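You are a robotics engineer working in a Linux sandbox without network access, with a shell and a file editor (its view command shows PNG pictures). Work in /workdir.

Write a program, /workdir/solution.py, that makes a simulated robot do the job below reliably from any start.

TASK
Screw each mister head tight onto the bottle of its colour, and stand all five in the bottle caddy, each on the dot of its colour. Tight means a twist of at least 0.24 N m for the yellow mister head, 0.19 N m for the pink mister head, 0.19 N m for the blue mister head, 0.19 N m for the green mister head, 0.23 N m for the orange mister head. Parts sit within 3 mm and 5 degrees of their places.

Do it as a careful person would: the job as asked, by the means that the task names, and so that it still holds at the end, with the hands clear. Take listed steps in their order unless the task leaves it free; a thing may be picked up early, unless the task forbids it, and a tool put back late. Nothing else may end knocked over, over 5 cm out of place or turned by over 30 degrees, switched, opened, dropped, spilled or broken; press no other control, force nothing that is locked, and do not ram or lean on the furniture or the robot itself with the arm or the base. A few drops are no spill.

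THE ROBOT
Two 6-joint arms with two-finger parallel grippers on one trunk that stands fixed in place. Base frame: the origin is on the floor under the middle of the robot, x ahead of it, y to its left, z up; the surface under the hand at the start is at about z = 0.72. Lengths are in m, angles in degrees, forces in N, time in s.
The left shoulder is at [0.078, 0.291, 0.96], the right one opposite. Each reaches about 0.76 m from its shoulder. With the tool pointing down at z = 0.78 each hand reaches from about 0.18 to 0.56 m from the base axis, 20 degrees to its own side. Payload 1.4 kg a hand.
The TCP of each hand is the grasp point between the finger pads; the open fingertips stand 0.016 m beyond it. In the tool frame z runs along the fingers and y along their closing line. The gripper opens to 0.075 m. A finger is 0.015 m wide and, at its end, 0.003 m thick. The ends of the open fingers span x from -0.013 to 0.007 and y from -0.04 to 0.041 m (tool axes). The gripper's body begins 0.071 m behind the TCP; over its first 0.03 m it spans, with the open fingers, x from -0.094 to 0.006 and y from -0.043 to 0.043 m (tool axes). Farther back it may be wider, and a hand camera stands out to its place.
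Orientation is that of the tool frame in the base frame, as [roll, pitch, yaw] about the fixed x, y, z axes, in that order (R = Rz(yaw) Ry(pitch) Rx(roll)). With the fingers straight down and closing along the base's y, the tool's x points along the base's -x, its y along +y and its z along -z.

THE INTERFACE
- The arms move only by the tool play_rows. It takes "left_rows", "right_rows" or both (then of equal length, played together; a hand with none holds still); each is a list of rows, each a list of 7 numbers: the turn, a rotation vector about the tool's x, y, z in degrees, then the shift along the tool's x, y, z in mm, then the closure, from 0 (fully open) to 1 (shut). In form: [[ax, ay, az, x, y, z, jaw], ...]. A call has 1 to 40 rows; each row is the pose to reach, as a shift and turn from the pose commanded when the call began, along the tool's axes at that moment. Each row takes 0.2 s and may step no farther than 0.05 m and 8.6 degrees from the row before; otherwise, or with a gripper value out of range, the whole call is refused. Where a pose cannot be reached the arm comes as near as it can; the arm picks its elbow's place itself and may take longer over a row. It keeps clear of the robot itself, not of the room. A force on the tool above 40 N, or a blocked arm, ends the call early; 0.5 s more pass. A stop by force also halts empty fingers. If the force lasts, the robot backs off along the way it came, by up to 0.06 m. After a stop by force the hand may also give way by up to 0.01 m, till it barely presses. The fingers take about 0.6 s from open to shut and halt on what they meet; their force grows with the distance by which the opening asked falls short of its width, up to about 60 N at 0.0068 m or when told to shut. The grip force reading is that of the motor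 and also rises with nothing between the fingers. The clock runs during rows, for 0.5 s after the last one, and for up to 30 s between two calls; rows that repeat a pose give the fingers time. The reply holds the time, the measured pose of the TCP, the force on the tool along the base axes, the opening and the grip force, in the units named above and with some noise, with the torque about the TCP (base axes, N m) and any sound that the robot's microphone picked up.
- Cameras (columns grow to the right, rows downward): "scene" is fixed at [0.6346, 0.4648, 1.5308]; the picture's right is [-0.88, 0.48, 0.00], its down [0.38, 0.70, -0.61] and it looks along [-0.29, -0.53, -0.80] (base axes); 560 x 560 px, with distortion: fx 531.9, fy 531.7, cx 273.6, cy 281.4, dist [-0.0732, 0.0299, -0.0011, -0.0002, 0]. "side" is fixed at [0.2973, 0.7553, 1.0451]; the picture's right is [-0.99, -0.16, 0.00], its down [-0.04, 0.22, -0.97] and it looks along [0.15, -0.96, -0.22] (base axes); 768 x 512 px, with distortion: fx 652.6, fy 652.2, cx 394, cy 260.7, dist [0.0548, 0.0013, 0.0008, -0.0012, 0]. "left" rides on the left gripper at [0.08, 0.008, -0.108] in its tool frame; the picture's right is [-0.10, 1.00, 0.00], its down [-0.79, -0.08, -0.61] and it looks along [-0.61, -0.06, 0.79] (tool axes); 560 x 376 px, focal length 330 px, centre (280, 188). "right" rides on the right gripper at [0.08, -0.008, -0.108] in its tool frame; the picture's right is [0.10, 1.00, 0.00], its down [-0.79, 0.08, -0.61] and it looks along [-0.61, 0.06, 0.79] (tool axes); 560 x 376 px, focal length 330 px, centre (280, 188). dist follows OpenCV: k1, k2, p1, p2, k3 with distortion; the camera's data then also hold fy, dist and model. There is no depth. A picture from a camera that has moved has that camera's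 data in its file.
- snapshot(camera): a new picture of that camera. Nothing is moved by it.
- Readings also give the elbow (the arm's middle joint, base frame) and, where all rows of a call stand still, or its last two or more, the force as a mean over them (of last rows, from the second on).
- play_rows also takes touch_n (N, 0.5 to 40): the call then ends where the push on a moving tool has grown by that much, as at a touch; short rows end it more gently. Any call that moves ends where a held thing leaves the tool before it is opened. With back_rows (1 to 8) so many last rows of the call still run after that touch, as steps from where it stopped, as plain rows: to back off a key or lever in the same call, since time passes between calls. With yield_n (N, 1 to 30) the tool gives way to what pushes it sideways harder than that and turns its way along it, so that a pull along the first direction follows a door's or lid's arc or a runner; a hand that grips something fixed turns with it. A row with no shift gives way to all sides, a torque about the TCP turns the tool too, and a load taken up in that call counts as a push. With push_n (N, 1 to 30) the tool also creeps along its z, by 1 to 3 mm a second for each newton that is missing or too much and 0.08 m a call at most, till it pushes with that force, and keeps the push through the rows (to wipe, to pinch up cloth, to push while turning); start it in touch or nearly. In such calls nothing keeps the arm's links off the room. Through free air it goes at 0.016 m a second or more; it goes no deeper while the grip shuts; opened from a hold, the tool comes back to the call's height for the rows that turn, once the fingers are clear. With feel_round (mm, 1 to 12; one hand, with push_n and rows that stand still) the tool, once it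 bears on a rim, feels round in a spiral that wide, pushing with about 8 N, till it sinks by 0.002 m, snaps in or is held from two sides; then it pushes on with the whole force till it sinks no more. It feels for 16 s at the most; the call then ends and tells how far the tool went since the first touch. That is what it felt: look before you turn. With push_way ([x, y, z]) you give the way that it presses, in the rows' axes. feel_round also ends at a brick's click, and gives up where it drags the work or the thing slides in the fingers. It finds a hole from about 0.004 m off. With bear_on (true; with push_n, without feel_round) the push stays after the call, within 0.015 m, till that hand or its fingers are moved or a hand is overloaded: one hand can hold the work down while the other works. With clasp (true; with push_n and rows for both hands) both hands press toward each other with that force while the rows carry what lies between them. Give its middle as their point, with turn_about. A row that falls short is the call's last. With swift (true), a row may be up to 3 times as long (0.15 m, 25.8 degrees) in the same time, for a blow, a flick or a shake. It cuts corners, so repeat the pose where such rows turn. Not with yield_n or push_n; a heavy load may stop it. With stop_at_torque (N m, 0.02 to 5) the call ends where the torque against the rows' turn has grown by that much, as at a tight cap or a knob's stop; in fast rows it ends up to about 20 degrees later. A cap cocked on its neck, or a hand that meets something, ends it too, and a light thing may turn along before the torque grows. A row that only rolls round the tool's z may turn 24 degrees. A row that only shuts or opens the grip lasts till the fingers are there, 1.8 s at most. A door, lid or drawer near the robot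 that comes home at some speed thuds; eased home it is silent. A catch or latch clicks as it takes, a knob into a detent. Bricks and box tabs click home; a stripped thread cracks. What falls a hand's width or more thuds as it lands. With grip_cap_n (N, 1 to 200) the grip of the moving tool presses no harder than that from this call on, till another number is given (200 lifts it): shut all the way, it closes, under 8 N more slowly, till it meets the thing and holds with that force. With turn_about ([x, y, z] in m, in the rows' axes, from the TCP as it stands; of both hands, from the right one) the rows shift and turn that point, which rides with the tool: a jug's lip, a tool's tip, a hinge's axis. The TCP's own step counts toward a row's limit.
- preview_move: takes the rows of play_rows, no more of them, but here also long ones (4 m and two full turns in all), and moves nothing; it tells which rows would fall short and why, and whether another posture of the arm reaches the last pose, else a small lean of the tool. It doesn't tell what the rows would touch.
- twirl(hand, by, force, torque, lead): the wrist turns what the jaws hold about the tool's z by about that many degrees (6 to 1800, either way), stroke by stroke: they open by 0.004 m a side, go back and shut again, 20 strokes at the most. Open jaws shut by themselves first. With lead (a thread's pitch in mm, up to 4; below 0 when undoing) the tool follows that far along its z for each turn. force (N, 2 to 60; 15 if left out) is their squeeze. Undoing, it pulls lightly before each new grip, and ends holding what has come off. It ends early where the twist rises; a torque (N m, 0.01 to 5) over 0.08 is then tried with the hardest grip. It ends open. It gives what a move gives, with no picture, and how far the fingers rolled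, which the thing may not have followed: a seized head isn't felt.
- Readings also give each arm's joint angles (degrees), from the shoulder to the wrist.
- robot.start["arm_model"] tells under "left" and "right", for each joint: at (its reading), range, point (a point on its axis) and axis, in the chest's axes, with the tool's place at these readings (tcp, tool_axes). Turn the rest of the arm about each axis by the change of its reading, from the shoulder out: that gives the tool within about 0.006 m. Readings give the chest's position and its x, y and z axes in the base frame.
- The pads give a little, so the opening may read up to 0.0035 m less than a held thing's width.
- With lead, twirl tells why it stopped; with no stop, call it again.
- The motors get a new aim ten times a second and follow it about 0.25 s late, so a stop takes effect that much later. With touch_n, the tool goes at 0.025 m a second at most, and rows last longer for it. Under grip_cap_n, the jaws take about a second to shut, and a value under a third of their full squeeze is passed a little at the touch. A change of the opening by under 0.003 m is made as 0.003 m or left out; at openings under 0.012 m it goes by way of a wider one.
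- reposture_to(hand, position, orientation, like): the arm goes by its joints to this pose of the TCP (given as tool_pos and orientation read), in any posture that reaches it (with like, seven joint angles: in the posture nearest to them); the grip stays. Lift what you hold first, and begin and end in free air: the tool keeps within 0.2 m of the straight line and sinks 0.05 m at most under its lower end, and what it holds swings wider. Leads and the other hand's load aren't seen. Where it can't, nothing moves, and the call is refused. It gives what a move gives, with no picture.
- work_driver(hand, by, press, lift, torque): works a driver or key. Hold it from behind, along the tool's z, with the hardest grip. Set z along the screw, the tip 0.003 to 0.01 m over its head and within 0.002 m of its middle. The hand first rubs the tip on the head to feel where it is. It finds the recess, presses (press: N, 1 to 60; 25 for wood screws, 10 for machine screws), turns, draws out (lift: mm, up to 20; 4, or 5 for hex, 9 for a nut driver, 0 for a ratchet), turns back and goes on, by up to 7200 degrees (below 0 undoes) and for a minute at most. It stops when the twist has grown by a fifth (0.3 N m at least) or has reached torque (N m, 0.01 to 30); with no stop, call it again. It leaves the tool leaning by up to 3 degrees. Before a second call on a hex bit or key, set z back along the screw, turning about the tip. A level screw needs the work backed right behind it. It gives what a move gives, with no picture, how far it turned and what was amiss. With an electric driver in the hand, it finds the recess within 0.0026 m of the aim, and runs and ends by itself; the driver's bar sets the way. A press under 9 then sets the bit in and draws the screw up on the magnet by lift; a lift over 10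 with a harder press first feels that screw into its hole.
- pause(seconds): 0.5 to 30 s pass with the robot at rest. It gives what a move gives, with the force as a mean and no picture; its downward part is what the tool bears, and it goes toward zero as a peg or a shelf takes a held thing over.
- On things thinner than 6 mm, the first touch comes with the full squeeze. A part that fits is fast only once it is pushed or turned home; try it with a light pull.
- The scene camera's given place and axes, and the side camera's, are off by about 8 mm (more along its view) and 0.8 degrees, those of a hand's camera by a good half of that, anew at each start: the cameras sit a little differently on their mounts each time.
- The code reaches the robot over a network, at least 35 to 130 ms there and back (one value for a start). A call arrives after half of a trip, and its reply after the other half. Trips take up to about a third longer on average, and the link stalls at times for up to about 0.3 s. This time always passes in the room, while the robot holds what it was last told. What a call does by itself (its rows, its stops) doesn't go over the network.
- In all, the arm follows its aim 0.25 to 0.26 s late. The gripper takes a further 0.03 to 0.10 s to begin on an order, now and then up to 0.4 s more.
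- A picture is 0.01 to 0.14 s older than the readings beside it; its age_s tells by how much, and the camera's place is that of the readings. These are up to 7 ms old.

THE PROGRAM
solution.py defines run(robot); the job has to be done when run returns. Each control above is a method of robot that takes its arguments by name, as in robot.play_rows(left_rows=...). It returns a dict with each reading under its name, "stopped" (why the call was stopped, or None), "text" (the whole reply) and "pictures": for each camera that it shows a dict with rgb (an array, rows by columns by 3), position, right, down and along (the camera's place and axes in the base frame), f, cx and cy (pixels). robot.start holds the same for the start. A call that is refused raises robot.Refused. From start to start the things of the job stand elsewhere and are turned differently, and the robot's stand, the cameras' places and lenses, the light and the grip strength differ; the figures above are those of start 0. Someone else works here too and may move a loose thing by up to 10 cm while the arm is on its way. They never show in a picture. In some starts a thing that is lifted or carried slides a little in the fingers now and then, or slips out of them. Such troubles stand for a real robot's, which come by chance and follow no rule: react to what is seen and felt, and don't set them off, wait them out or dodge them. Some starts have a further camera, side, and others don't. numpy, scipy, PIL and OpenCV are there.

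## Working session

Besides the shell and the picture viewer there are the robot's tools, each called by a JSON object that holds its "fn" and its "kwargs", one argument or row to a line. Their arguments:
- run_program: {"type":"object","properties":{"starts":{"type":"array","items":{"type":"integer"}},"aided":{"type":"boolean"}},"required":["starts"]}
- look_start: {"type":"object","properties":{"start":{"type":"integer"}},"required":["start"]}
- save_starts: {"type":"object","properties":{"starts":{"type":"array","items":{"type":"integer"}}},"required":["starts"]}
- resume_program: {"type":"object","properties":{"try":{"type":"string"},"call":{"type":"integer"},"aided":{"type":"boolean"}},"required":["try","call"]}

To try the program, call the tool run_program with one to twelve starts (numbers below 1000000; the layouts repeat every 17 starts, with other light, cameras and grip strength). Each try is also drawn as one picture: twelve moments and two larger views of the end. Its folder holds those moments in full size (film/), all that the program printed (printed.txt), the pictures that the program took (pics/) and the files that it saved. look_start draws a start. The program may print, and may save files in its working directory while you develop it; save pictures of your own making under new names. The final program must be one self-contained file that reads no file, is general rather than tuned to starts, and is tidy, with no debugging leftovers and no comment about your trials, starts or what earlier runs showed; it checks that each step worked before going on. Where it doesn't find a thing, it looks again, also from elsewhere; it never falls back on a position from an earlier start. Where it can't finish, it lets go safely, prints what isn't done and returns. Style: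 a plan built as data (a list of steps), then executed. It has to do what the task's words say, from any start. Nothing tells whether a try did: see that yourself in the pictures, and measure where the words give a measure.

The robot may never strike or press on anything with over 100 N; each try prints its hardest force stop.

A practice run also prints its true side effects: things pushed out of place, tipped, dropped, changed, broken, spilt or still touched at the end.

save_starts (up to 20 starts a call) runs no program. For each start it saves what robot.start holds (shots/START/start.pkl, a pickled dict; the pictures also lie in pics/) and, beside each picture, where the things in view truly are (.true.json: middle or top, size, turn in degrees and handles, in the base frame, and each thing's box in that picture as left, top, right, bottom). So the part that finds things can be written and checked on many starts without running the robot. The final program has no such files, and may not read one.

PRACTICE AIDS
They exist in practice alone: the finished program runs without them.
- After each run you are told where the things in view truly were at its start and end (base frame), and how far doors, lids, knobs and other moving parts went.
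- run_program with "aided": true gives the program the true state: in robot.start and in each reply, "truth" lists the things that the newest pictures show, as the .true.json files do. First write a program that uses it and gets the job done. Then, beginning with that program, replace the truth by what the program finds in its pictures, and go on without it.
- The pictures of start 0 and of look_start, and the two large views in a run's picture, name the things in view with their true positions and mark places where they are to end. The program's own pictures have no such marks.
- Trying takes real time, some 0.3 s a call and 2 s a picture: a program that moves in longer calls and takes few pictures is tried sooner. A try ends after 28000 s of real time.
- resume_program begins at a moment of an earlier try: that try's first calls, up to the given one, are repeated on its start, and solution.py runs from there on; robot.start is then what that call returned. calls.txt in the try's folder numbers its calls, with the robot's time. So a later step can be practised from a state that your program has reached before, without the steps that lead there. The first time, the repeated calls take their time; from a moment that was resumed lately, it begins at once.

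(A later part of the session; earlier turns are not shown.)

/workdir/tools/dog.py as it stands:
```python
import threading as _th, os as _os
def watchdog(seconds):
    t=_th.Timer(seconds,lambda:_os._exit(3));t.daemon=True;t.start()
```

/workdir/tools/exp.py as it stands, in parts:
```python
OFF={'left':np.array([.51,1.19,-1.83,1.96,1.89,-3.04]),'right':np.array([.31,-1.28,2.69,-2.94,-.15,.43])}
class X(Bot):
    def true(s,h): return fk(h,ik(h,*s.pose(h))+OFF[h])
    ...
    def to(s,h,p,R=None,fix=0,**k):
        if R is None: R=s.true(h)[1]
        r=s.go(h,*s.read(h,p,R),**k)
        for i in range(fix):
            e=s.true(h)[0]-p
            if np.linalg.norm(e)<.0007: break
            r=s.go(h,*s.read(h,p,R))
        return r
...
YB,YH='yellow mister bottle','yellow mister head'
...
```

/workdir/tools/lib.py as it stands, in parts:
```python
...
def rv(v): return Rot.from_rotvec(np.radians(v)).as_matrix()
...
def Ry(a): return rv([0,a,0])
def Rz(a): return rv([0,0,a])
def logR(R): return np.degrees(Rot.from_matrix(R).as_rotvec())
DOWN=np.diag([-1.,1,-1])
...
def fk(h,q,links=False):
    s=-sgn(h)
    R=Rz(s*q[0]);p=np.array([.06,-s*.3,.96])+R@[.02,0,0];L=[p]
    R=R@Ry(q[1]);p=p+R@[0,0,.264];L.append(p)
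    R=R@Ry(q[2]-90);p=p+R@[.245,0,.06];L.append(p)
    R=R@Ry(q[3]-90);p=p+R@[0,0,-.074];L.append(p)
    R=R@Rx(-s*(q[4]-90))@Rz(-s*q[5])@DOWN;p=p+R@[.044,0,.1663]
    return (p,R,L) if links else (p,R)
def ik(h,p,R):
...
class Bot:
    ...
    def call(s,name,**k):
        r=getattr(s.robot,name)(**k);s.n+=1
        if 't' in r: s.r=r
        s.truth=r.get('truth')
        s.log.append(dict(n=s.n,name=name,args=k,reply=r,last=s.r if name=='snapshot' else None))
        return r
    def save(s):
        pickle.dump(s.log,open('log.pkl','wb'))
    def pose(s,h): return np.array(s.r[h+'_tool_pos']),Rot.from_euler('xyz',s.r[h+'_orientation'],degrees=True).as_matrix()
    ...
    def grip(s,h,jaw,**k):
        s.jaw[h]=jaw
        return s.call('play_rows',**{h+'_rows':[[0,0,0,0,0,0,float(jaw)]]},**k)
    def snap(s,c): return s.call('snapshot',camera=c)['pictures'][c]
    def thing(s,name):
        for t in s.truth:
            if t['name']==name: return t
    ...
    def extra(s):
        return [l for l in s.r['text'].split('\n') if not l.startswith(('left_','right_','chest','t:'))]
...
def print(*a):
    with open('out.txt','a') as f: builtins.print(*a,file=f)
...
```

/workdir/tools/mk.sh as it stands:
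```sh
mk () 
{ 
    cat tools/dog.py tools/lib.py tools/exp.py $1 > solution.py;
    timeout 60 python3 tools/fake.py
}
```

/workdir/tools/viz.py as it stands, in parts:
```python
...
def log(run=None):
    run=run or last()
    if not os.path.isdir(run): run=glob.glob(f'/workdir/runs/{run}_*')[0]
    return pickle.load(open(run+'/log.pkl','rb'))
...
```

```bash
cd /workdir; cat e3.py; echo ------; cat e4.py; echo ------; cat e5.py; echo -----; cat runs/007_start0/out.txt | tail -30; cat runs/008_start0/out.txt; cat tools/fake.py; cat tools/viz.py tools/sv.py; cat tools/shapefit.py
```

```text
def run(robot):
    watchdog(400);b=X(robot)
    bt=np.array(b.thing(YB)['centre']);ht=axis_of(b.thing(YH))
    R=look(-15)
    b.to('left',[*bt[:2],.88],R,jaw=.3);b.tt('left','above')
    b.to('left',[*bt[:2],.80],R,fix=3);b.tt('left','at',[YB])
    b.grip('left',1,grip_cap_n=20);b.tt('left','grip',[YB])
    b.to('left',[*bt[:2],.90],R);b.tt('left','lift',[YB])
    R=look(-45)
    b.to('left',[.255,0,.90],R);b.to('left',[.255,0,.81],R,fix=2);b.tt('left','low',[YB])
    b.rel('left',[0,0,-.02],n=4,touch_n=3);b.tt('left','touch',[YB])
    b.grip('left',.3);b.tt('left','open',[YB])
    b.to('left',[.255,0,.90],R);b.to('left',[.30,.12,.95],look(-40,10));b.snap('scene');b.tt('left','away',[YB])
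    R=look(-90)
    b.to('right',[*ht[:2],.90],R,jaw=.45);b.tt('right','above')
    b.to('right',[*ht[:2],.842],R,fix=3);b.tt('right','at',[YH]);b.snap('right')
    b.grip('right',1,grip_cap_n=200);b.tt('right','grip',[YH]);b.snap('right')
    b.to('right',[*ht[:2],.94],R,step=.01);b.tt('right','lift',[YH])
    b.to('right',[.255,0,.96],look(0),hold=2);b.snap('right');b.snap('side');b.tt('right','over',[YH,YB])
    b.save()
------
def run(robot):
    watchdog(400);b=X(robot);b.jaw['right']=1
    b.to('left',[.33,.3,.98],look(-20,0));b.snap('scene')
    bt=np.array([.254,.003])
    p=b.true('right')[0]
    b.to('right',[*p[:2],.975]);b.to('right',[.3,-.1,.975],look(20))
    R=look(140)
    b.to('right',[*bt,.94],R,fix=2,hold=2);b.snap('side');b.tt('right','over',[YH,YB])
    b.to('right',[*bt,.865],R,fix=2,step=.01);b.snap('side');b.tt('right','in',[YH,YB])
    b.rel('right',[0,0,-.025],n=8,touch_n=3);b.snap('side');b.tt('right','touch',[YH,YB])
    b.rel('right',hold=4,push_n=8);b.snap('side');b.tt('right','push',[YH,YB])
    for i in range(4):
        b.rel('right',w=[0,0,-45],n=6,push_n=8);b.tt('right','turn',[YH,YB])
    b.snap('side')
    b.save()
------
def run(robot):
    watchdog(400);b=X(robot);b.jaw['right']=1
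    b.snap('side')
    for k in range(4):
        b.grip('right',.45);hb(b,'open')
        b.rel('right',[0,0,.035],n=2)
        H=b.thing(YH);a=axis_of(H);y=(H['yaw']-50)%180+50
        if y>150: y-=180
        b.to('right',[*a[:2],.88],look(50));b.to('right',[*a[:2],.88],look(y));b.to('right',[*a[:2],H['foot_top_z'][1]-.01],fix=1)
        b.grip('right',1);hb(b,'grip')
        b.rel('right',hold=3,push_n=12);hb(b,'push')
        for i in range(4):
            b.rel('right',w=[0,0,-(y+40)/4],n=6,push_n=12);hb(b,'turn')
        b.snap('side')
    b.save()
-----
8 over r 44.3 [254.1   3.4 941.5] [140.1   0.1  -0.3] F [0.2, -0.3, -0.6] M [0.0, -0.03, 0.01] w 0.0182 59.8
       yellow mister head [0.263, -0.005, 0.888] 140.0 1 [0.829, 0.947] 
       yellow mister bottle [0.254, 0.003, 0.766] -129.0 0 [0.72, 0.812] 
12 in r 48.2 [255.2   2.5 863.7] [139.8  -0.1   0.2] F [0.1, 1.5, -1.4] M [-0.02, -0.01, -0.02] w 0.0182 59.9
       yellow mister head [0.264, -0.006, 0.809] 140.0 1 [0.751, 0.868] 
       yellow mister bottle [0.254, 0.003, 0.766] -129.0 0 [0.72, 0.812] 
  stopped: stopped in row 4 (right hand): the force on the tool changed by as much as was asked; the commanded pose now lies on the row's line, as far along as the tool got
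14 touch r 49.8 [255.3   2.7 856. ] [139.7  -0.1   0.1] F [-0.4, -0.6, 0.4] M [0.01, 0.0, -0.01] w 0.0182 60.0 stopped in row 4 (right hand): the force on the tool changed by as much as was asked; the commanded pose now lies on the row's line, as far along as the tool got
       yellow mister head [0.265, -0.006, 0.802] 140.0 1 [0.743, 0.86] 
       yellow mister bottle [0.254, 0.003, 0.766] -129.0 0 [0.72, 0.812] 
16 push r 51.5 [255.1   2.2 847.8] [140.1  -0.    0. ] F [-0.4, 0.39, 5.74] M [0.11, 0.19, 0.0] w 0.0182 59.9
       yellow mister head [0.265, -0.006, 0.795] 140.0 0 [0.736, 0.854] 
       yellow mister bottle [0.256, 0.002, 0.766] -129.0 0 [0.719, 0.812] 
17 turn r 53.4 [256.2   2.8 847.9] [96.  -0.1 -0.3] F [-1.3, -1.3, 7.4] M [0.07, 0.13, 0.05] w 0.0182 60.1
       yellow mister head [0.257, -0.011, 0.794] 96.0 0 [0.736, 0.853] 
       yellow mister bottle [0.256, 0.002, 0.766] -130.0 0 [0.72, 0.812] 
18 turn r 55.2 [256.2   2.4 847.5] [51.   0.2 -0.1] F [0.8, 0.5, 8.2] M [0.11, 0.01, 0.05] w 0.0182 59.8
       yellow mister head [0.246, -0.009, 0.794] 51.0 1 [0.735, 0.853] 
       yellow mister bottle [0.254, 0.001, 0.766] -135.0 1 [0.72, 0.812] 
19 turn r 57.0 [253.9   1.3 847. ] [ 5.9  0.8 -0.6] F [1.0, -0.5, 3.1] M [-0.04, -0.03, 0.05] w 0.0182 59.9
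       yellow mister head [0.238, -0.001, 0.794] 6.0 1 [0.735, 0.853] 
       yellow mister bottle [0.25, 0.0, 0.766] -147.0 1 [0.719, 0.813] 
20 turn r 58.8 [252.8   3.7 845.8] [-39.    1.4  -0.1] F [0.4, 0.5, 7.4] M [-0.1, -0.09, 0.01] w 0.0182 59.7
       yellow mister head [0.239, 0.016, 0.794] -39.0 1 [0.735, 0.853] 
       yellow mister bottle [0.249, 0.008, 0.766] -174.0 1 [0.719, 0.813] 
2 open [251.8   4.5 846.7] [-38.9   1.7  -0.1] F [-0.1, -0.6, 0.6] Mz -0.02 | H [248.   8.] 0.852 0 B [0.248, 0.008, 0.766] 0 yaw -39.0 -174.0 rel 225.0 
8 grip [247.9   7.  842. ] [141.    0.2   0.4] F [-0.1, 1.1, 1.2] Mz -0.02 | H [248.   8.] 0.852 0 B [0.248, 0.008, 0.766] 0 yaw -39.0 -174.0 rel 225.0 
9 push [247.9   6.8 840.8] [141.1   0.3   0.4] F [-1.2, 0.8, 11.6] Mz 0.01 | H [248.   8.] 0.852 0 B [0.248, 0.008, 0.766] 0 yaw -39.0 -174.0 rel 225.0 
10 turn [247.7   8.5 840.5] [96.8  0.7  0.4] F [-0.7, -1.1, 12.5] Mz 0.05 | H [248.   9.] 0.852 1 B [0.248, 0.008, 0.766] 1 yaw -83.0 -176.0 rel 267.0 
11 turn [248.    7.5 840.3] [51.6  0.8  0.6] F [0.3, 0.5, 10.6] Mz 0.01 | H [247.   6.] 0.851 1 B [0.247, 0.006, 0.766] 1 yaw -128.0 179.0 rel 307.0 
12 turn [246.1   6.3 839.1] [6.2 0.8 0.6] F [2.3, 0.4, 12.7] Mz 0.02 | H [246.   6.] 0.851 1 B [0.246, 0.006, 0.766] 1 yaw -174.0 175.0 rel 349.0 
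13 turn [243.1   8.1 838.2] [-38.9   1.7   0.3] F [-0.4, 0.3, 9.8] Mz 0.05 | H [241.  11.] 0.851 1 B [0.241, 0.011, 0.766] 1 yaw 141.0 157.0 rel 16.0 
15 open [242.3   8.2 838.9] [-38.9   1.8   0.4] F [0.5, 0.5, 0.6] Mz 0.02 | H [239.  11.] 0.85 0 B [0.24, 0.011, 0.766] 0 yaw 141.0 157.0 rel 16.0 
21 grip [239.9  11.  839.7] [141.    0.2   0.3] F [-1.5, -1.4, 1.2] Mz 0.0 | H [240.  11.] 0.85 1 B [0.24, 0.011, 0.766] 1 yaw 141.0 157.0 rel 16.0 
22 push [240.1  10.4 838.2] [141.    0.4   0.3] F [-1.2, 0.6, 12.5] Mz 0.01 | H [240.  11.] 0.85 1 B [0.24, 0.011, 0.766] 0 yaw 141.0 157.0 rel 16.0 
23 turn [240.9  11.1 837.8] [96.5  0.3 -0. ] F [-0.8, 0.2, 11.2] Mz 0.03 | H [239.  10.] 0.85 0 B [0.24, 0.01, 0.766] 0 yaw 97.0 156.0 rel 59.0 
24 turn [236.4   8.7 837.6] [51.5  1.5  0.7] F [0.7, 1.8, 13.3] Mz 0.05 | H [233.   8.] 0.85 1 B [0.232, 0.008, 0.766] 1 yaw 52.0 118.0 rel 66.0 
25 turn [236.9  12.5 837.2] [5.9 1.  1.3] F [1.5, 1.0, 11.8] Mz 0.07 | H [233.  15.] 0.85 1 B [0.233, 0.015, 0.766] 1 yaw 6.0 73.0 rel 67.0 
26 turn [236.6  10.7 836.6] [-38.8   1.1   1.1] F [0.7, -1.8, 10.0] Mz 0.04 | H [236.  14.] 0.85 1 B [0.236, 0.014, 0.766] 1 yaw -39.0 29.0 rel 68.0 
28 open [236.7  10.9 837.9] [-38.9   1.4   1.2] F [-0.3, 0.1, 0.7] Mz -0.03 | H [237.  15.] 0.849 0 B [0.237, 0.015, 0.766] 0 yaw -39.0 28.0 rel 67.0 
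34 grip [237.3  15.3 838.9] [141.5  -0.    0.3] F [-0.5, -1.6, 0.3] Mz 0.0 | H [237.  16.] 0.85 1 B [0.237, 0.016, 0.766] 1 yaw -39.0 28.0 rel 67.0 
35 push [238.   14.5 837.4] [141.6   0.4   0.3] F [-2.3, -0.5, 11.3] Mz 0.0 | H [237.  16.] 0.85 1 B [0.237, 0.016, 0.766] 1 yaw -39.0 29.0 rel 68.0 
36 turn [235.8  14.9 837.6] [97.   0.3  0.4] F [-1.9, 0.4, 11.3] Mz 0.04 | H [235.  16.] 0.849 0 B [0.234, 0.016, 0.766] 0 yaw -83.0 -16.0 rel 67.0 
37 turn [234.4  15.3 837.2] [51.8  0.8  0.8] F [-0.2, 1.8, 13.4] Mz 0.09 | H [232.  16.] 0.85 1 B [0.232, 0.016, 0.766] 1 yaw -128.0 -61.0 rel 67.0 
38 turn [234.9  16.4 836.7] [6.9 0.6 0.9] F [1.0, -1.6, 10.6] Mz 0.06 | H [235.  18.] 0.85 1 B [0.234, 0.018, 0.766] 0 yaw -173.0 -106.0 rel 67.0 
39 turn [233.5  15.7 836. ] [-38.6   1.1   0.9] F [0.0, -2.4, 10.6] Mz 0.02 | H [233.  19.] 0.85 1 B [0.233, 0.019, 0.766] 1 yaw 141.0 -151.0 rel 68.0 
41 open [232.6  16.6 837.7] [-38.5   1.4   1. ] F [0.0, 0.1, -0.5] Mz 0.01 | H [233.  20.] 0.849 0 B [0.234, 0.02, 0.766] 0 yaw 141.0 -151.0 rel 68.0 
47 grip [233.7  19.6 837.9] [141.3   0.1   0.4] F [-0.5, -0.9, 1.0] Mz 0.02 | H [234.  20.] 0.85 0 B [0.234, 0.02, 0.766] 0 yaw 141.0 -151.0 rel 68.0 
48 push [233.9  18.6 836.4] [141.3   0.2   0.3] F [-1.4, -0.4, 11.9] Mz 0.0 | H [234.  20.] 0.849 0 B [0.234, 0.02, 0.766] 0 yaw 141.0 -151.0 rel 68.0 
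49 turn [230.8  16.7 836.7] [97.1  0.9  0.7] F [-1.4, 0.3, 10.8] Mz 0.02 | H [228.  15.] 0.85 1 B [0.229, 0.016, 0.766] 1 yaw 97.0 165.0 rel 68.0 
50 turn [230.3  20.1 836.7] [51.4  1.   1.7] F [-0.3, 1.9, 12.7] Mz 0.04 | H [226.  20.] 0.85 1 B [0.226, 0.02, 0.766] 1 yaw 51.0 120.0 rel 69.0 
51 turn [231.4  17.9 835.8] [6.6 0.8 1.2] F [0.9, -0.9, 11.0] Mz 0.04 | H [228.  19.] 0.849 0 B [0.229, 0.02, 0.766] 0 yaw 6.0 75.0 rel 69.0 
52 turn [229.7  18.6 835.1] [-38.5   1.1   1.5] F [0.9, -1.5, 12.2] Mz 0.09 | H [229.  23.] 0.85 1 B [0.229, 0.023, 0.766] 1 yaw -39.0 31.0 rel 70.0 
import sys,pickle,os,time,importlib.util,numpy as np
from scipy.spatial.transform import Rotation as Rot
class Fake:
    class Refused(Exception): pass
    def __init__(s):
        s.start=pickle.load(open('/workdir/shots/0/start.pkl','rb'));s.start['truth']=__import__('json').load(open('/workdir/shots/0/pics/000_scene.true.json'))['things'];s.r=dict(s.start,pictures={});s.n=0
    def play_rows(s,**k):
        s.r=dict(s.r);s.n+=1
        for h in('left','right'):
            if h+'_rows' in k:
                rows=np.array(k[h+'_rows']);assert len(rows)<=40,len(rows)
                w=rows[-1];R=Rot.from_euler('xyz',s.r[h+'_orientation'],degrees=True)
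                s.r[h+'_tool_pos']=list(np.array(s.r[h+'_tool_pos'])+R.apply(w[3:6])/1000);s.r[h+'_orientation']=list((R*Rot.from_rotvec(np.radians(w[:3]))).as_euler('xyz',degrees=True))
        return s.r
    def snapshot(s,camera): s.n+=1;return dict(stopped=None,pictures={camera:s.start['pictures'][camera]},truth=s.start['truth'])
    def __getattr__(s,n): return lambda **k:s.r
os.makedirs('/tmp/fk',exist_ok=True);os.chdir('/tmp/fk')
sp=importlib.util.spec_from_file_location('solution','/workdir/solution.py');m=importlib.util.module_from_spec(sp);sp.loader.exec_module(m)
f=Fake();m.run(f);print('calls',f.n)
import sys,pickle,cv2,glob,json,os
sys.path.insert(0,'/workdir/tools')
from lib import *
def last(): return sorted(glob.glob('/workdir/runs/*'),key=lambda p:int(os.path.basename(p).split('_')[0]))[-1]
def log(run=None):
    run=run or last()
    if not os.path.isdir(run): run=glob.glob(f'/workdir/runs/{run}_*')[0]
    return pickle.load(open(run+'/log.pkl','rb'))
def camR(c): return np.array([c['right'],c['down'],c['along']]).T
def proj(c,P):
    X=(np.atleast_2d(P)-c['position'])@camR(c);x=X[:,:2]/X[:,2:]
    if 'dist' in c:
        k1,k2,p1,p2,k3=c['dist'];r2=(x**2).sum(1)
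        x=x*(1+k1*r2+k2*r2**2)[:,None]+np.c_[2*p1*x[:,0]*x[:,1]+p2*(r2+2*x[:,0]**2),p1*(r2+2*x[:,1]**2)+2*p2*x[:,0]*x[:,1]]
    return x*[c['f'],c.get('fy',c['f'])]+[c['cx'],c['cy']]
def grid(ims,n,path,scale=1):
    h=max(i.shape[0] for i in ims);w=max(i.shape[1] for i in ims)
    ims=[cv2.copyMakeBorder(i,0,h-i.shape[0],0,w-i.shape[1],0) for i in ims]
    while len(ims)%n: ims.append(np.zeros_like(ims[0]))
    g=np.vstack([np.hstack(ims[i:i+n]) for i in range(0,len(ims),n)])
    if scale!=1: g=cv2.resize(g,None,fx=scale,fy=scale,interpolation=cv2.INTER_AREA if scale<1 else cv2.INTER_CUBIC)
    cv2.imwrite(path,g)
def snaps(L): return [(e,e['args']['camera'],e['reply']['pictures'][e['args']['camera']]) for e in L if e['name']=='snapshot']
def bgr(c,t=None):
    im=np.ascontiguousarray(c['rgb'][:,:,::-1])
    if t is not None: cv2.putText(im,str(t),(5,20),0,.6,(0,255,255),2)
    return im
from viz import *
import builtins
S=snaps(log(sys.argv[3] if len(sys.argv)>3 else None))
if len(sys.argv)>1 and sys.argv[1]!='all': S=[s for s in S if s[0]['n'] in eval(sys.argv[1])]
ims=[np.clip(bgr(c,e['n'])*1.2,0,255).astype(np.uint8) for e,h,c in S]
ims=[i if i.shape[0]==376 else i[100:476,i.shape[1]//2-280:i.shape[1]//2+280] for i in ims]
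grid(ims,min(3,len(ims)),'/workdir/out/a.png',float(sys.argv[2]) if len(sys.argv)>2 else 1)
from see import *
import pba
from builtins import print
views=[]
for run in('003','005'):
    S=[s for s in snaps(log(run)) if s[1] in('left','right')]
    st=pickle.load(open('/workdir/shots/0/start.pkl','rb'));MO={}
    for h in('left','right'):
        p,Rt=pba.toolpose(st,h);c=st['pictures'][h];MO[h]=(Rt.T@(c['position']-p),Rt.T@Rot.from_matrix(camR(c)).as_matrix())
    W={h:white_point([s[2]['rgb'] for s in S if s[1]==h]) for h in MO}
    for e,h,c in S:
        Rt=Rot.from_matrix(camR(c)).as_matrix()@MO[h][1].T;q=ik(h,c['position']-Rt@MO[h][0],Rt)
        im,M=colour_maps(c['rgb'],W[h]);M={k:v.astype(np.float32) for k,v in M.items()}
        T={t['name']:t for t in e['reply']['truth']}
        views.append(dict(n=run+'/'+str(e['n']),h=h,c=c,q=q,im=im,M=M,T=T,mask=None))
for h in MO:
    m=pba.handmask([v['c'] for v in views if v['h']==h])
    for v in views:
        if v['h']==h: v['mask']=m
COL=list(HUES)
T0={t['name']:t for t in json.load(open('/workdir/shots/0/pics/000_scene.true.json'))['things']}
# x: left 12, right 12, caddy 3, bottles 10, moved orange 2, heads 15, head axis offset, collar z, shapes
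x=np.r_[-0.9,1.3,-.3,.6,1.7,-3.5,2,-3.6,5,.7,-.4,.2, .7,.3,.2,-2.1,-.8,.35,3.2,-3.1,1,.35,-.2,.1, np.zeros(30),12,802,B0,H0,K0]
x0=x.copy();x0[:24]=0
sig=np.r_[np.tile([1.5,1.5,1.5,3,3,3,4,4,4,.5,.5,.5],2),np.full(30,.3),3,5,np.full(len(B0)+len(H0)+len(K0),3.)]
iB=56;iH=iB+len(B0);iK=iH+len(H0);sig[[iB+1,iB+13,iK+4,iK+5,iK+7]]=.3
if len(sys.argv)>1: x=np.load('/workdir/out/shape.npy')
noise=np.zeros((len(views),6));ns=np.array([.1,.1,.1,.15,.15,.15])
def cam(v,x,nz):
    a=x[:24].reshape(2,12)[int(v['h']=='right')];p,Rt=fk(v['h'],v['q']+a[:6]+nz);m=MO[v['h']]
    return p+Rt@(m[0]+a[6:9]/1000),Rt@rv(a[9:])@m[1]
def shapes(x): return [caddy(CELLS,x[iK:])]+[bottle(c,x[iB:iH]) for c in COL]+[head(c,x[iH:iK]) for c in COL]
def poses(x,moved):
    out=[(np.r_[np.array(T0['bottle caddy']['centre'][:2])+x[24:26]/1000,.72],Rz(-99+x[26]))]
    for i,c in enumerate(COL):
        p=np.array(T0[c+' mister bottle']['centre'][:2])+x[27+2*i:29+2*i]/1000
        if c=='orange' and moved: p=np.array([.456,.195])+x[37:39]/1000
        out.append((np.r_[p,.72],np.eye(3)))
    for i,c in enumerate(COL):
        t=T0[c+' mister head'];R=Rz(t['yaw']+180+x[41+3*i]*5)
        out.append((np.r_[np.array(t['centre'][:2])+x[39+3*i:41+3*i]/1000,x[55]/1000]-R[:,0]*x[54]/1000,R))
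    return out
for it,reach in enumerate(eval(sys.argv[1]) if len(sys.argv)>1 else [14,10,7,5,4,3,3]):
    E=np.eye(len(x))*.01
    SH=shapes(x);dS={j:shapes(x+E[j]) for j in range(iB,len(x))};PO={m:poses(x,m) for m in(0,1)};dP={m:{j:poses(x+E[j],m) for j in range(24,iB)} for m in(0,1)}
    A=np.diag(1/sig**2);g=(x-x0)/sig**2;back=[];tot=[]
    for vi,v in enumerate(views):
        t=v['T'].get('orange mister bottle');m=int(t is not None and t['centre'][1]<.22 or t is None and int(v['n'][4:])>62 and v['n'][2]=='5')
        P,R=cam(v,x,noise[vi]);f=v['c']['f'];c=np.array([279.5,187.5])
        S,ci,co=outline((P,R,f,c,(376,560)),[(s,*p) for s,p in zip(SH,PO[m])])
        ok=v['mask'][S[:,7].astype(int),S[:,6].astype(int)]>0;S,ci,co=S[ok],ci[ok],co[ok]
        d,good=find_edges(v['im'],v['M'],S,ci,co,reach);v['dbg']=(S,d,good)
        S=S[good];d=d[good];b=S[:,1].astype(int);n=S[:,8:10]
        def world(loc,po): return np.einsum('nij,nj->ni',np.array([p[1] for p in po])[b],loc)+np.array([p[0] for p in po])[b]
        def pr(X,P,R): Y=(X-P)@R;return ((Y[:,:2]/Y[:,2:]*f)*n).sum(1)
        X=world(S[:,11:14],PO[m]);r0=pr(X,P,R);J=np.zeros((len(S),len(x)+6))
        for j in range(12): jj=j+12*(v['h']=='right');J[:,jj]=(pr(X,*cam(v,x+E[jj],noise[vi]))-r0)/.01
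        J[:,-6:]=J[:,12*(v['h']=='right'):][:,:6]
        for j in range(24,iB): J[:,j]=(pr(world(S[:,11:14],dP[m][j]),P,R)-r0)/.01
        keys=S[:,1]*100+S[:,2]
        for j in range(iB,len(x)):
            loc=S[:,11:14].copy()
            for key in np.unique(keys):
                mm=keys==key;pts=dS[j][int(key//100)][int(key%100)].pts;tt=S[mm,5:6];loc[mm]=pts[S[mm,3].astype(int)]*(1-tt)+pts[S[mm,4].astype(int)]*tt
            J[:,j]=(pr(world(loc,PO[m]),P,R)-r0)/.01
        w=1/(1+(d/(reach/3.))**2)/1.5**2;H=J.T@(J*w[:,None]);gg=-J.T@(w*d);H[-6:,-6:]+=np.diag(1/ns**2);gg[-6:]+=noise[vi]/ns**2
        Hi=np.linalg.inv(H[-6:,-6:]);A+=H[:-6,:-6]-H[:-6,-6:]@Hi@H[-6:,:-6];g+=gg[:-6]-H[:-6,-6:]@Hi@gg[-6:];back.append((Hi,gg[-6:],H[-6:,:-6]));tot.append(d)
    dx=-np.linalg.solve(A,g);x+=dx
    for vi,(Hi,gg,Hx) in enumerate(back): noise[vi]-=Hi@(gg+Hx@dx)
    tot=np.concatenate(tot);print(reach,len(tot),np.median(abs(tot)).round(3),flush=True)
np.save('/workdir/out/shape.npy',x);sd=np.sqrt(np.diag(np.linalg.inv(A)))
print(x[:24].reshape(2,12).round(2),'\n',sd[:24].reshape(2,12).round(2));print(x[24:iB].round(1));print('B',x[iB:iH].round(1));print('H',x[iH:iK].round(1));print('K',x[iK:].round(1));print(noise.std(0))
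pickle.dump([(v['n'],v['h'],v['q'],noise[i]) for i,v in enumerate(views)],open('/workdir/out/noise.pkl','wb'))
V={v['n']:v for v in views}
grid([draw(V[n]['c'],*V[n]['dbg'])[:440,100:1000] for n in('005/13','005/55','005/30','005/38')],2,'/workdir/out/a.png')
```

View /workdir/start0/pics/000_scene.png

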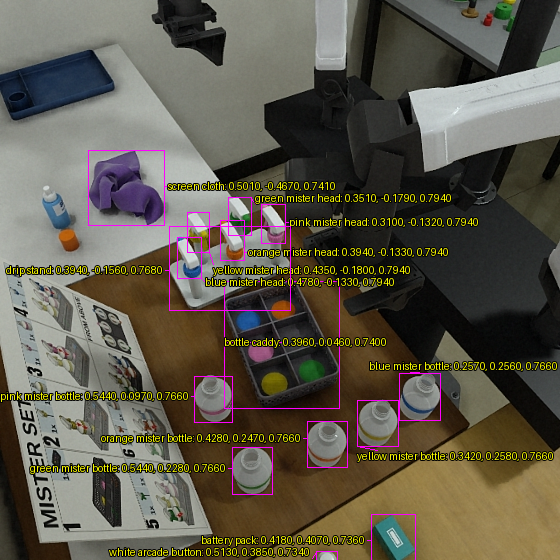

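```bash
cd /workdir; cat >> tools/exp.py <<'EOF'

def jrows(b,h,q1,step=.04,turn=8):
    p0,R0=b.pose(h);q0=ik(h,p0,R0)
    for n in range(1,41):
        P=[fk(h,q0+(q1-q0)*i/n) for i in range(n+1)]
        if all(np.linalg.norm(a[0]-c[0])<step and np.linalg.norm(logR(a[1].T@c[1]))<turn for a,c in zip(P,P[1:])): break
    return [[*map(float,logR(R0.T@R)),*map(float,R0.T@(p-p0)*1000),float(b.jaw[h])] for p,R in P[1:]]
def jgo(b,h,p,R,jaw=None):
    if jaw is not None: b.jaw[h]=jaw
    r=b.call('play_rows',**{h+'_rows':jrows(b,h,ik(h,p,R)-OFF[h])})
    if r['stopped']: print('  stopped:',r['stopped'])
def conf(v,flip=0):
    c=np.array(v[:3])/1000;Rb=rv([v[3],v[4],0]);pr=c+Rb@[0,0,.084]
    return c,Rb@Rz(v[5])@Ry(-90)@DOWN@Rz(180*flip),pr,Rb
def roll(b,h,a,n,hold=0,**k):
    rows=[[0,0,a*i/n,0,0,0,float(b.jaw[h])] for i in range(1,n+1)]
    r=b.call('play_rows',**{h+'_rows':rows+[rows[-1]]*hold},**k)
    if r['stopped']: print('  stopped:',r['stopped'])
    return r
def two(b,tag):
    r=b.r;out=[b.n,tag,r['t']]
    for h in('left','right'):
        p,R=b.true(h);out+=['|',h[0],(p*1000).round(1),'q6',r[h+'_joint angles'][6],'F',r.get(h+'_mean force',r[h+'_contact_force']),'M',(R.T@r[h+'_moment']).round(2),'w',r[h+'_gripper_width'],r[h+'_grip_force']]
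    print(*out)
    H,B=b.thing(YH),b.thing(YB)
    if H and B: print('        H',H['centre'],H['yaw'],H['tilt'],'B',B['centre'],B['yaw'],B['tilt'])
EOF
cat > e6.py <<'EOF'
def run(robot):
    watchdog(400);b=X(robot);b.jaw['right']=1;b.jaw['left']=0
    p,R=b.true('right')
    b.to('right',p+[0,0,.10],step=.02);b.snap('side');two(b,'lift')
    v=[388,-54,970,31,-35,-94,36.];c,RL,pr,Rb=conf(v)
    jgo(b,'right',pr,Rb@Rz(v[6])@DOWN);roll(b,'right',-100,5);b.to('right',pr,Rb@Rz(v[6]+100)@DOWN,fix=1);b.snap('side');two(b,'air')
    jgo(b,'left',c-RL[:,2]*.08,RL);b.to('left',c-RL[:,2]*.08,RL,hold=2);b.snap('left');b.snap('side');b.snap('scene');two(b,'pre')
    b.to('left',c,RL,fix=1,step=.02);b.snap('left');b.snap('scene');two(b,'at')
    b.grip('left',1,grip_cap_n=40);b.snap('left');two(b,'grip')
    for i in range(5):
        roll(b,'right',40,4,stop_at_torque=.3);b.snap('left');two(b,'turn')
    b.snap('scene')
    b.save()
EOF
. tools/mk.sh; mk e6.py
```

```text
calls 27
```

{"fn": "resume_program", "kwargs": {
  "try": "007_start0",
  "call": 46,
  "aided": true
}}

```text
start 0: the program ran to its end; ended at 83 s after 29 calls; force stops 0; side effects: mi yellow is still touched; mi yellow head is still touched; picture: runs/009_start0/film.png
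truly, at the start (base frame, m): bottle caddy middle [0.396, 0.046, 0.74], turned -99.0 degrees; yellow mister bottle middle [0.342, 0.258, 0.766], turned -99.0 degrees; pink mister bottle middle [0.544, 0.097, 0.766], turned -114.0 degrees; blue mister bottle middle [0.257, 0.256, 0.766], turned -94.0 degrees; green mister bottle middle [0.544, 0.228, 0.766], turned -100.0 degrees; orange mister bottle middle [0.428, 0.247, 0.766], turned -102.0 degrees; yellow mister head middle [0.435, -0.18, 0.794], turned -90.0 degrees; pink mister head middle [0.31, -0.132, 0.794], turned 90.0 degrees; blue mister head middle [0.478, -0.133, 0.794], turned 90.0 degrees; green mister head middle [0.351, -0.179, 0.794], turned -90.0 degrees; orange mister head middle [0.394, -0.133, 0.794], turned 90.0 degrees; screen cloth middle [0.501, -0.467, 0.741], its own corners [[0.494, -0.351, 0.721], [0.483, -0.453, 0.721], [0.431, -0.604, 0.721], [0.548, -0.413, 0.747]], 26% lying open; battery pack middle [0.418, 0.407, 0.736], turned -90.0 degrees; white arcade button middle [0.513, 0.385, 0.734], turned -90.0 degrees; drip stand middle [0.394, -0.156, 0.768], turned -90.0 degrees; blue arcade button middle [0.483, 0.445, 0.734], turned -90.0 degrees
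truly, at the end (base frame, m): bottle caddy middle [0.396, 0.046, 0.74], turned -99.0 degrees; yellow mister bottle middle [0.378, -0.055, 0.977], turned -10.0 degrees; pink mister bottle middle [0.544, 0.097, 0.766], turned -114.0 degrees; blue mister bottle middle [0.257, 0.256, 0.766], turned -94.0 degrees; green mister bottle middle [0.544, 0.228, 0.766], turned -100.0 degrees; orange mister bottle middle [0.428, 0.247, 0.766], turned -102.0 degrees; yellow mister head middle [0.355, -0.061, 0.992], turned -36.0 degrees; pink mister head middle [0.31, -0.132, 0.794], turned 90.0 degrees; blue mister head middle [0.478, -0.133, 0.794], turned 90.0 degrees; green mister head middle [0.351, -0.179, 0.794], turned -90.0 degrees; orange mister head middle [0.394, -0.133, 0.794], turned 90.0 degrees; drip stand middle [0.394, -0.156, 0.768], turned -90.0 degrees; mister leaflet middle [0.717, 0.058, 0.853], turned -93.0 degrees
```

```bash
cd /workdir; cat runs/009_start0/out.txt; python3 tools/sv.py all 0.8
```

```text
2 lift 60.7 | l [331.8 293.8 981. ] q6 -13.4 F [0.0, 0.3, -0.5] M [ 0.01 -0.    0.01] w 0.0521 0.0 | r [254.7   6.5 940.9] q6 89.2 F [-1.3, -0.7, -0.8] M [-0.03 -0.   -0.03] w 0.0182 60.1
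        H [0.242, 0.018, 0.889] -40.0 0 B [0.251, 0.01, 0.861] -175.0 0
7 air 67.0 | l [331.8 293.8 981. ] q6 -13.4 F [0.1, 0.1, 0.9] M [-0.   -0.01  0.06] w 0.0521 0.0 | r [ 342.7  -94.3 1028.5] q6 -93.1 F [-0.3, -0.4, -0.9] M [-0.07  0.01  0.01] w 0.0182 60.4
        H [0.379, -0.077, 0.999] 135.0 47 B [0.385, -0.055, 0.98] -9.0 47
12 pre 71.9 | l [ 379.2   14.5 1011. ] q6 -68.1 F [0.21, 0.59, -0.48] M [0.03 0.   0.  ] w 0.0749 0.2 | r [ 342.7  -94.3 1028.5] q6 -93.1 F [-0.26, -0.41, -0.26] M [-0.03 -0.01 -0.01] w 0.0182 60.0
        H [0.379, -0.077, 0.999] 135.0 47 B [0.385, -0.055, 0.98] -9.0 47
16 at 74.4 | l [388.1 -55.4 970.3] q6 -60.2 F [-0.2, -0.1, 0.5] M [ 0.02  0.   -0.04] w 0.0749 0.1 | r [ 342.7  -94.3 1028.4] q6 -93.1 F [-0.7, -0.1, -0.7] M [-0.06  0.01  0.05] w 0.0182 59.9
        H [0.379, -0.077, 0.999] 135.0 47 B [0.385, -0.055, 0.98] -9.0 47
18 grip 76.0 | l [390.1 -55.5 971.1] q6 -60.2 F [-0.44, 0.77, -0.18] M [-0.02 -0.09  0.13] w 0.0558 36.1 | r [ 341.3  -93.6 1027.1] q6 -93.1 F [-0.48, -0.62, -0.55] M [-0.06 -0.11  0.01] w 0.0182 60.0
        H [0.377, -0.076, 0.998] 135.0 46 B [0.383, -0.054, 0.978] -9.0 46
20 turn 77.5 | l [390.4 -55.1 970.6] q6 -60.5 F [2.2, -0.9, 0.9] M [0.02 0.09 0.07] w 0.0554 35.4 | r [ 342.4  -92.2 1027.2] q6 -55.0 F [-1.2, -1.3, -0.9] M [-0.14  0.06 -0.08] w 0.0182 60.3
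        H [0.372, -0.078, 0.99] 107.0 47 B [0.383, -0.054, 0.977] -9.0 47
22 turn 79.0 | l [390.2 -55.4 970.6] q6 -60.6 F [2.0, -0.8, 1.0] M [ 0.02  0.02 -0.06] w 0.0554 35.6 | r [ 343.4  -92.8 1027.8] q6 -19.0 F [-0.7, -0.4, -2.2] M [-0.04 -0.01 -0.02] w 0.0182 60.2
        H [0.364, -0.075, 0.986] 64.0 47 B [0.382, -0.054, 0.977] -9.0 47
24 turn 80.5 | l [390.4 -55.9 971.1] q6 -60.7 F [1.4, 0.7, 0.1] M [ 0.03 -0.03  0.08] w 0.0554 36.0 | r [ 343.7  -93.7 1027.8] q6 16.3 F [-1.0, 0.5, -0.5] M [-0.02  0.02 -0.06] w 0.0182 59.9
        H [0.358, -0.069, 0.987] 9.0 47 B [0.382, -0.055, 0.978] -9.0 47
26 turn 81.9 | l [390.3 -55.8 971. ] q6 -60.7 F [1.0, -0.9, -0.1] M [ 0.02 -0.03  0.14] w 0.0554 35.1 | r [ 343.7  -94.  1026.4] q6 52.5 F [1.1, 0.9, 1.0] M [ 0.1   0.1  -0.04] w 0.0182 60.4
        H [0.357, -0.061, 0.991] -30.0 47 B [0.382, -0.055, 0.978] -9.0 46
  stopped: stopped in row 3 (right hand): the torque grew by the amount asked; the commanded pose is now the measured one
28 turn 83.1 | l [386.5 -56.8 970.7] q6 -60.8 F [1.5, -1.0, 0.5] M [-0.01  0.02 -0.08] w 0.0554 35.6 | r [ 339.9  -93.9 1025.4] q6 59.4 F [-0.4, 0.6, -1.3] M [-0.01 -0.02  0.03] w 0.0182 60.2
        H [0.355, -0.061, 0.992] -36.0 46 B [0.378, -0.056, 0.977] -10.0 46
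```

View /workdir/out/a.png

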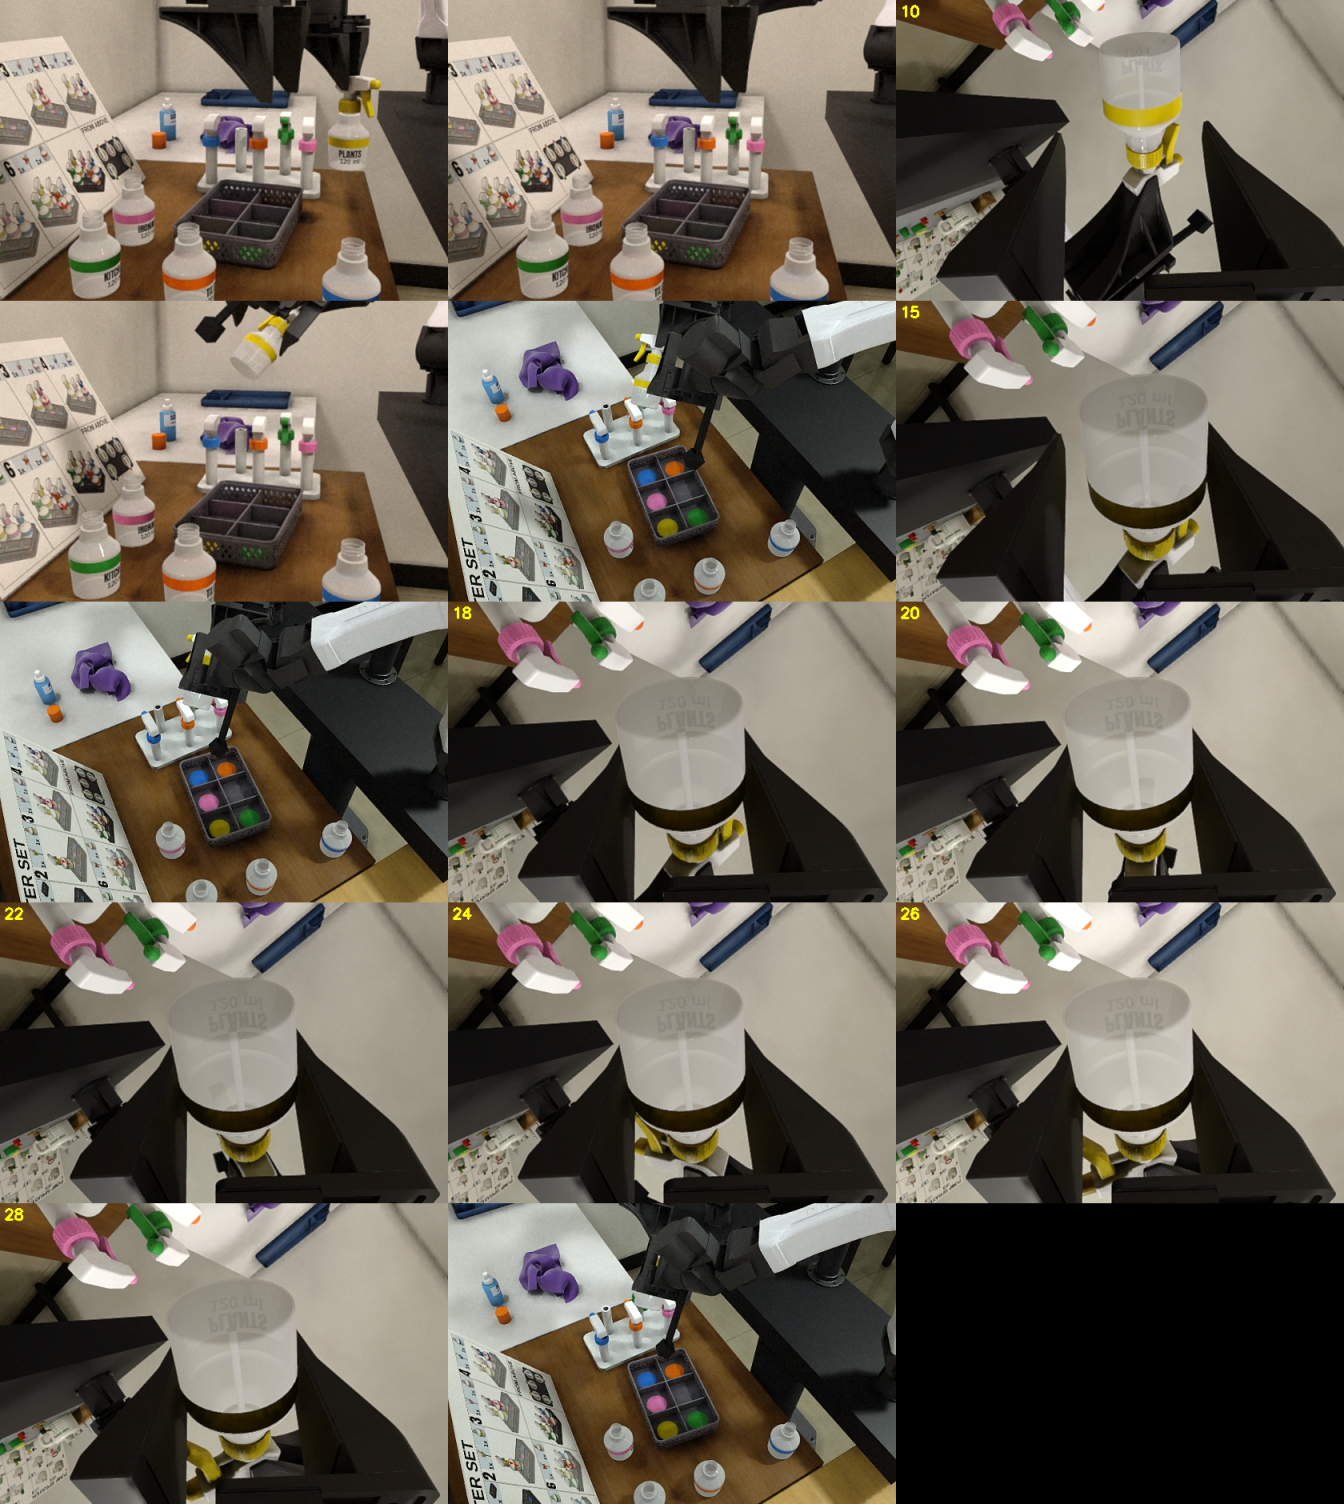

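```bash
cd /workdir; tail -12 runs/009_start0/calls.txt | cut -c1-200; python3 - <<'EOF'
import sys; sys.path.insert(0,'tools')
from viz import *
from builtins import print
L=log('009')
for e in L:
    if e['n'] in(25,27): print(e['args'],'\n',e['reply']['text'])
EOF
cat > e7.py <<'EOF'
def run(robot):
    watchdog(400);b=X(robot);b.jaw['right']=1;b.jaw['left']=1
    b.grip('left',1,grip_cap_n=200)
    for i in range(16):
        r=roll(b,'right',5,1,hold=3);two(b,'turn')
        print('      ',*b.extra())
        if r['right_joint angles'][6]>114: break
    b.snap('left');b.snap('scene');two(b,'end')
    b.save()
EOF
. tools/mk.sh; mk e7.py
```

```text
64 76.0 s snapshot
65 77.5 s play_rows
66 77.5 s snapshot
67 79.0 s play_rows
68 79.0 s snapshot
69 80.5 s play_rows
70 80.5 s snapshot
71 81.9 s play_rows
72 82.0 s snapshot
73 83.1 s play_rows
74 83.2 s snapshot
75 83.3 s snapshot
{'right_rows': [[0, 0, 10.0, 0, 0, 0, 1.0], [0, 0, 20.0, 0, 0, 0, 1.0], [0, 0, 30.0, 0, 0, 0, 1.0], [0, 0, 40.0, 0, 0, 0, 1.0]], 'stop_at_torque': 0.3} 
 t: 81.9
left_tool_pos: [0.3848, -0.0536, 0.9736]
left_orientation: [134.1, 45.9, 41.1]
left_contact_force: [1.0, -0.9, -0.1]
left_moment: [0.0, -0.11, -0.1]
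left_gripper_width: 0.0554
left_grip_force: 35.1
left_joint angles: [38.7, 11.3, 0.0, 112.8, 4.1, 51.7, -60.7]
left_elbow: [0.1162, 0.255, 1.219]
right_tool_pos: [0.3459, -0.0957, 1.03]
right_orientation: [137.8, 17.7, 149.7]
right_contact_force: [1.1, 0.9, 1.0]
right_moment: [-0.08, 0.1, 0.06]
right_gripper_width: 0.0182
right_grip_force: 60.4
right_joint angles: [24.4, -14.8, 0.0, 118.8, 32.1, 78.2, 52.5]
right_elbow: [0.0171, -0.3201, 1.215]
right joints allow a turn about the tool's z of: [60.0, -180.0]
chest position: [-0.0001, -0.0001, 0.9601]
chest axes: [[1.0, 0.0, 0.0], [0.0, 1.0, 0.0], [0.0, 0.0, 1.0]]
{'right_rows': [[0, 0, 10.0, 0, 0, 0, 1.0], [0, 0, 20.0, 0, 0, 0, 1.0], [0, 0, 30.0, 0, 0, 0, 1.0], [0, 0, 40.0, 0, 0, 0, 1.0]], 'stop_at_torque': 0.3} 
 t: 83.1
left_tool_pos: [0.381, -0.0545, 0.9733]
left_orientation: [134.4, 46.7, 40.2]
left_contact_force: [1.5, -1.0, 0.5]
left_moment: [0.0, 0.06, 0.06]
left_gripper_width: 0.0554
left_grip_force: 35.6
left_joint angles: [38.6, 11.3, 0.0, 112.9, 4.3, 50.4, -60.8]
left_elbow: [0.1162, 0.255, 1.219]
right_tool_pos: [0.3421, -0.0955, 1.0291]
right_orientation: [136.6, 12.3, 144.5]
right_contact_force: [-0.4, 0.6, -1.3]
right_moment: [0.02, -0.01, -0.03]
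right_gripper_width: 0.0182
right_grip_force: 60.2
right_joint angles: [23.8, -15.8, 0.0, 120.4, 32.0, 77.4, 59.4]
right_elbow: [0.0127, -0.3209, 1.2137]
right joints allow a turn about the tool's z of: [50.0, -190.0]
chest position: [-0.0001, -0.0001, 0.9601]
chest axes: [[1.0, 0.0, 0.0], [0.0, 1.0, 0.0], [0.0, 0.0, 1.0]]
stopped in row 3 (right hand): the torque grew by the amount asked; the commanded pose is now the measured one
calls 19
```

{"fn": "resume_program", "kwargs": {
  "try": "009_start0",
  "call": 72,
  "aided": true
}}

```text
start 0: the program ran to its end; ended at 102 s after 16 calls; force stops 0; side effects: mi yellow is still touched; mi yellow head is still touched; picture: runs/010_start0/film.png
truly, at the start (base frame, m): bottle caddy middle [0.396, 0.046, 0.74], turned -99.0 degrees; yellow mister bottle middle [0.342, 0.258, 0.766], turned -99.0 degrees; pink mister bottle middle [0.544, 0.097, 0.766], turned -114.0 degrees; blue mister bottle middle [0.257, 0.256, 0.766], turned -94.0 degrees; green mister bottle middle [0.544, 0.228, 0.766], turned -100.0 degrees; orange mister bottle middle [0.428, 0.247, 0.766], turned -102.0 degrees; yellow mister head middle [0.435, -0.18, 0.794], turned -90.0 degrees; pink mister head middle [0.31, -0.132, 0.794], turned 90.0 degrees; blue mister head middle [0.478, -0.133, 0.794], turned 90.0 degrees; green mister head middle [0.351, -0.179, 0.794], turned -90.0 degrees; orange mister head middle [0.394, -0.133, 0.794], turned 90.0 degrees; screen cloth middle [0.501, -0.467, 0.741], its own corners [[0.494, -0.351, 0.721], [0.483, -0.453, 0.721], [0.431, -0.604, 0.721], [0.548, -0.413, 0.747]], 26% lying open; battery pack middle [0.418, 0.407, 0.736], turned -90.0 degrees; white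 arcade button middle [0.513, 0.385, 0.734], turned -90.0 degrees; drip stand middle [0.394, -0.156, 0.768], turned -90.0 degrees; blue arcade button middle [0.483, 0.445, 0.734], turned -90.0 degrees
truly, at the end (base frame, m): bottle caddy middle [0.396, 0.046, 0.74], turned -99.0 degrees; yellow mister bottle middle [0.379, -0.055, 0.978], turned -10.0 degrees; pink mister bottle middle [0.544, 0.097, 0.766], turned -114.0 degrees; blue mister bottle middle [0.257, 0.256, 0.766], turned -94.0 degrees; green mister bottle middle [0.544, 0.228, 0.766], turned -100.0 degrees; orange mister bottle middle [0.428, 0.247, 0.766], turned -102.0 degrees; yellow mister head middle [0.363, -0.056, 1.001], turned -76.0 degrees; pink mister head middle [0.31, -0.132, 0.794], turned 90.0 degrees; blue mister head middle [0.478, -0.133, 0.794], turned 90.0 degrees; green mister head middle [0.351, -0.179, 0.794], turned -90.0 degrees; orange mister head middle [0.394, -0.133, 0.794], turned 90.0 degrees; drip stand middle [0.394, -0.156, 0.768], turned -90.0 degrees; mister leaflet middle [0.717, 0.058, 0.853], turned -93.0 degrees
```

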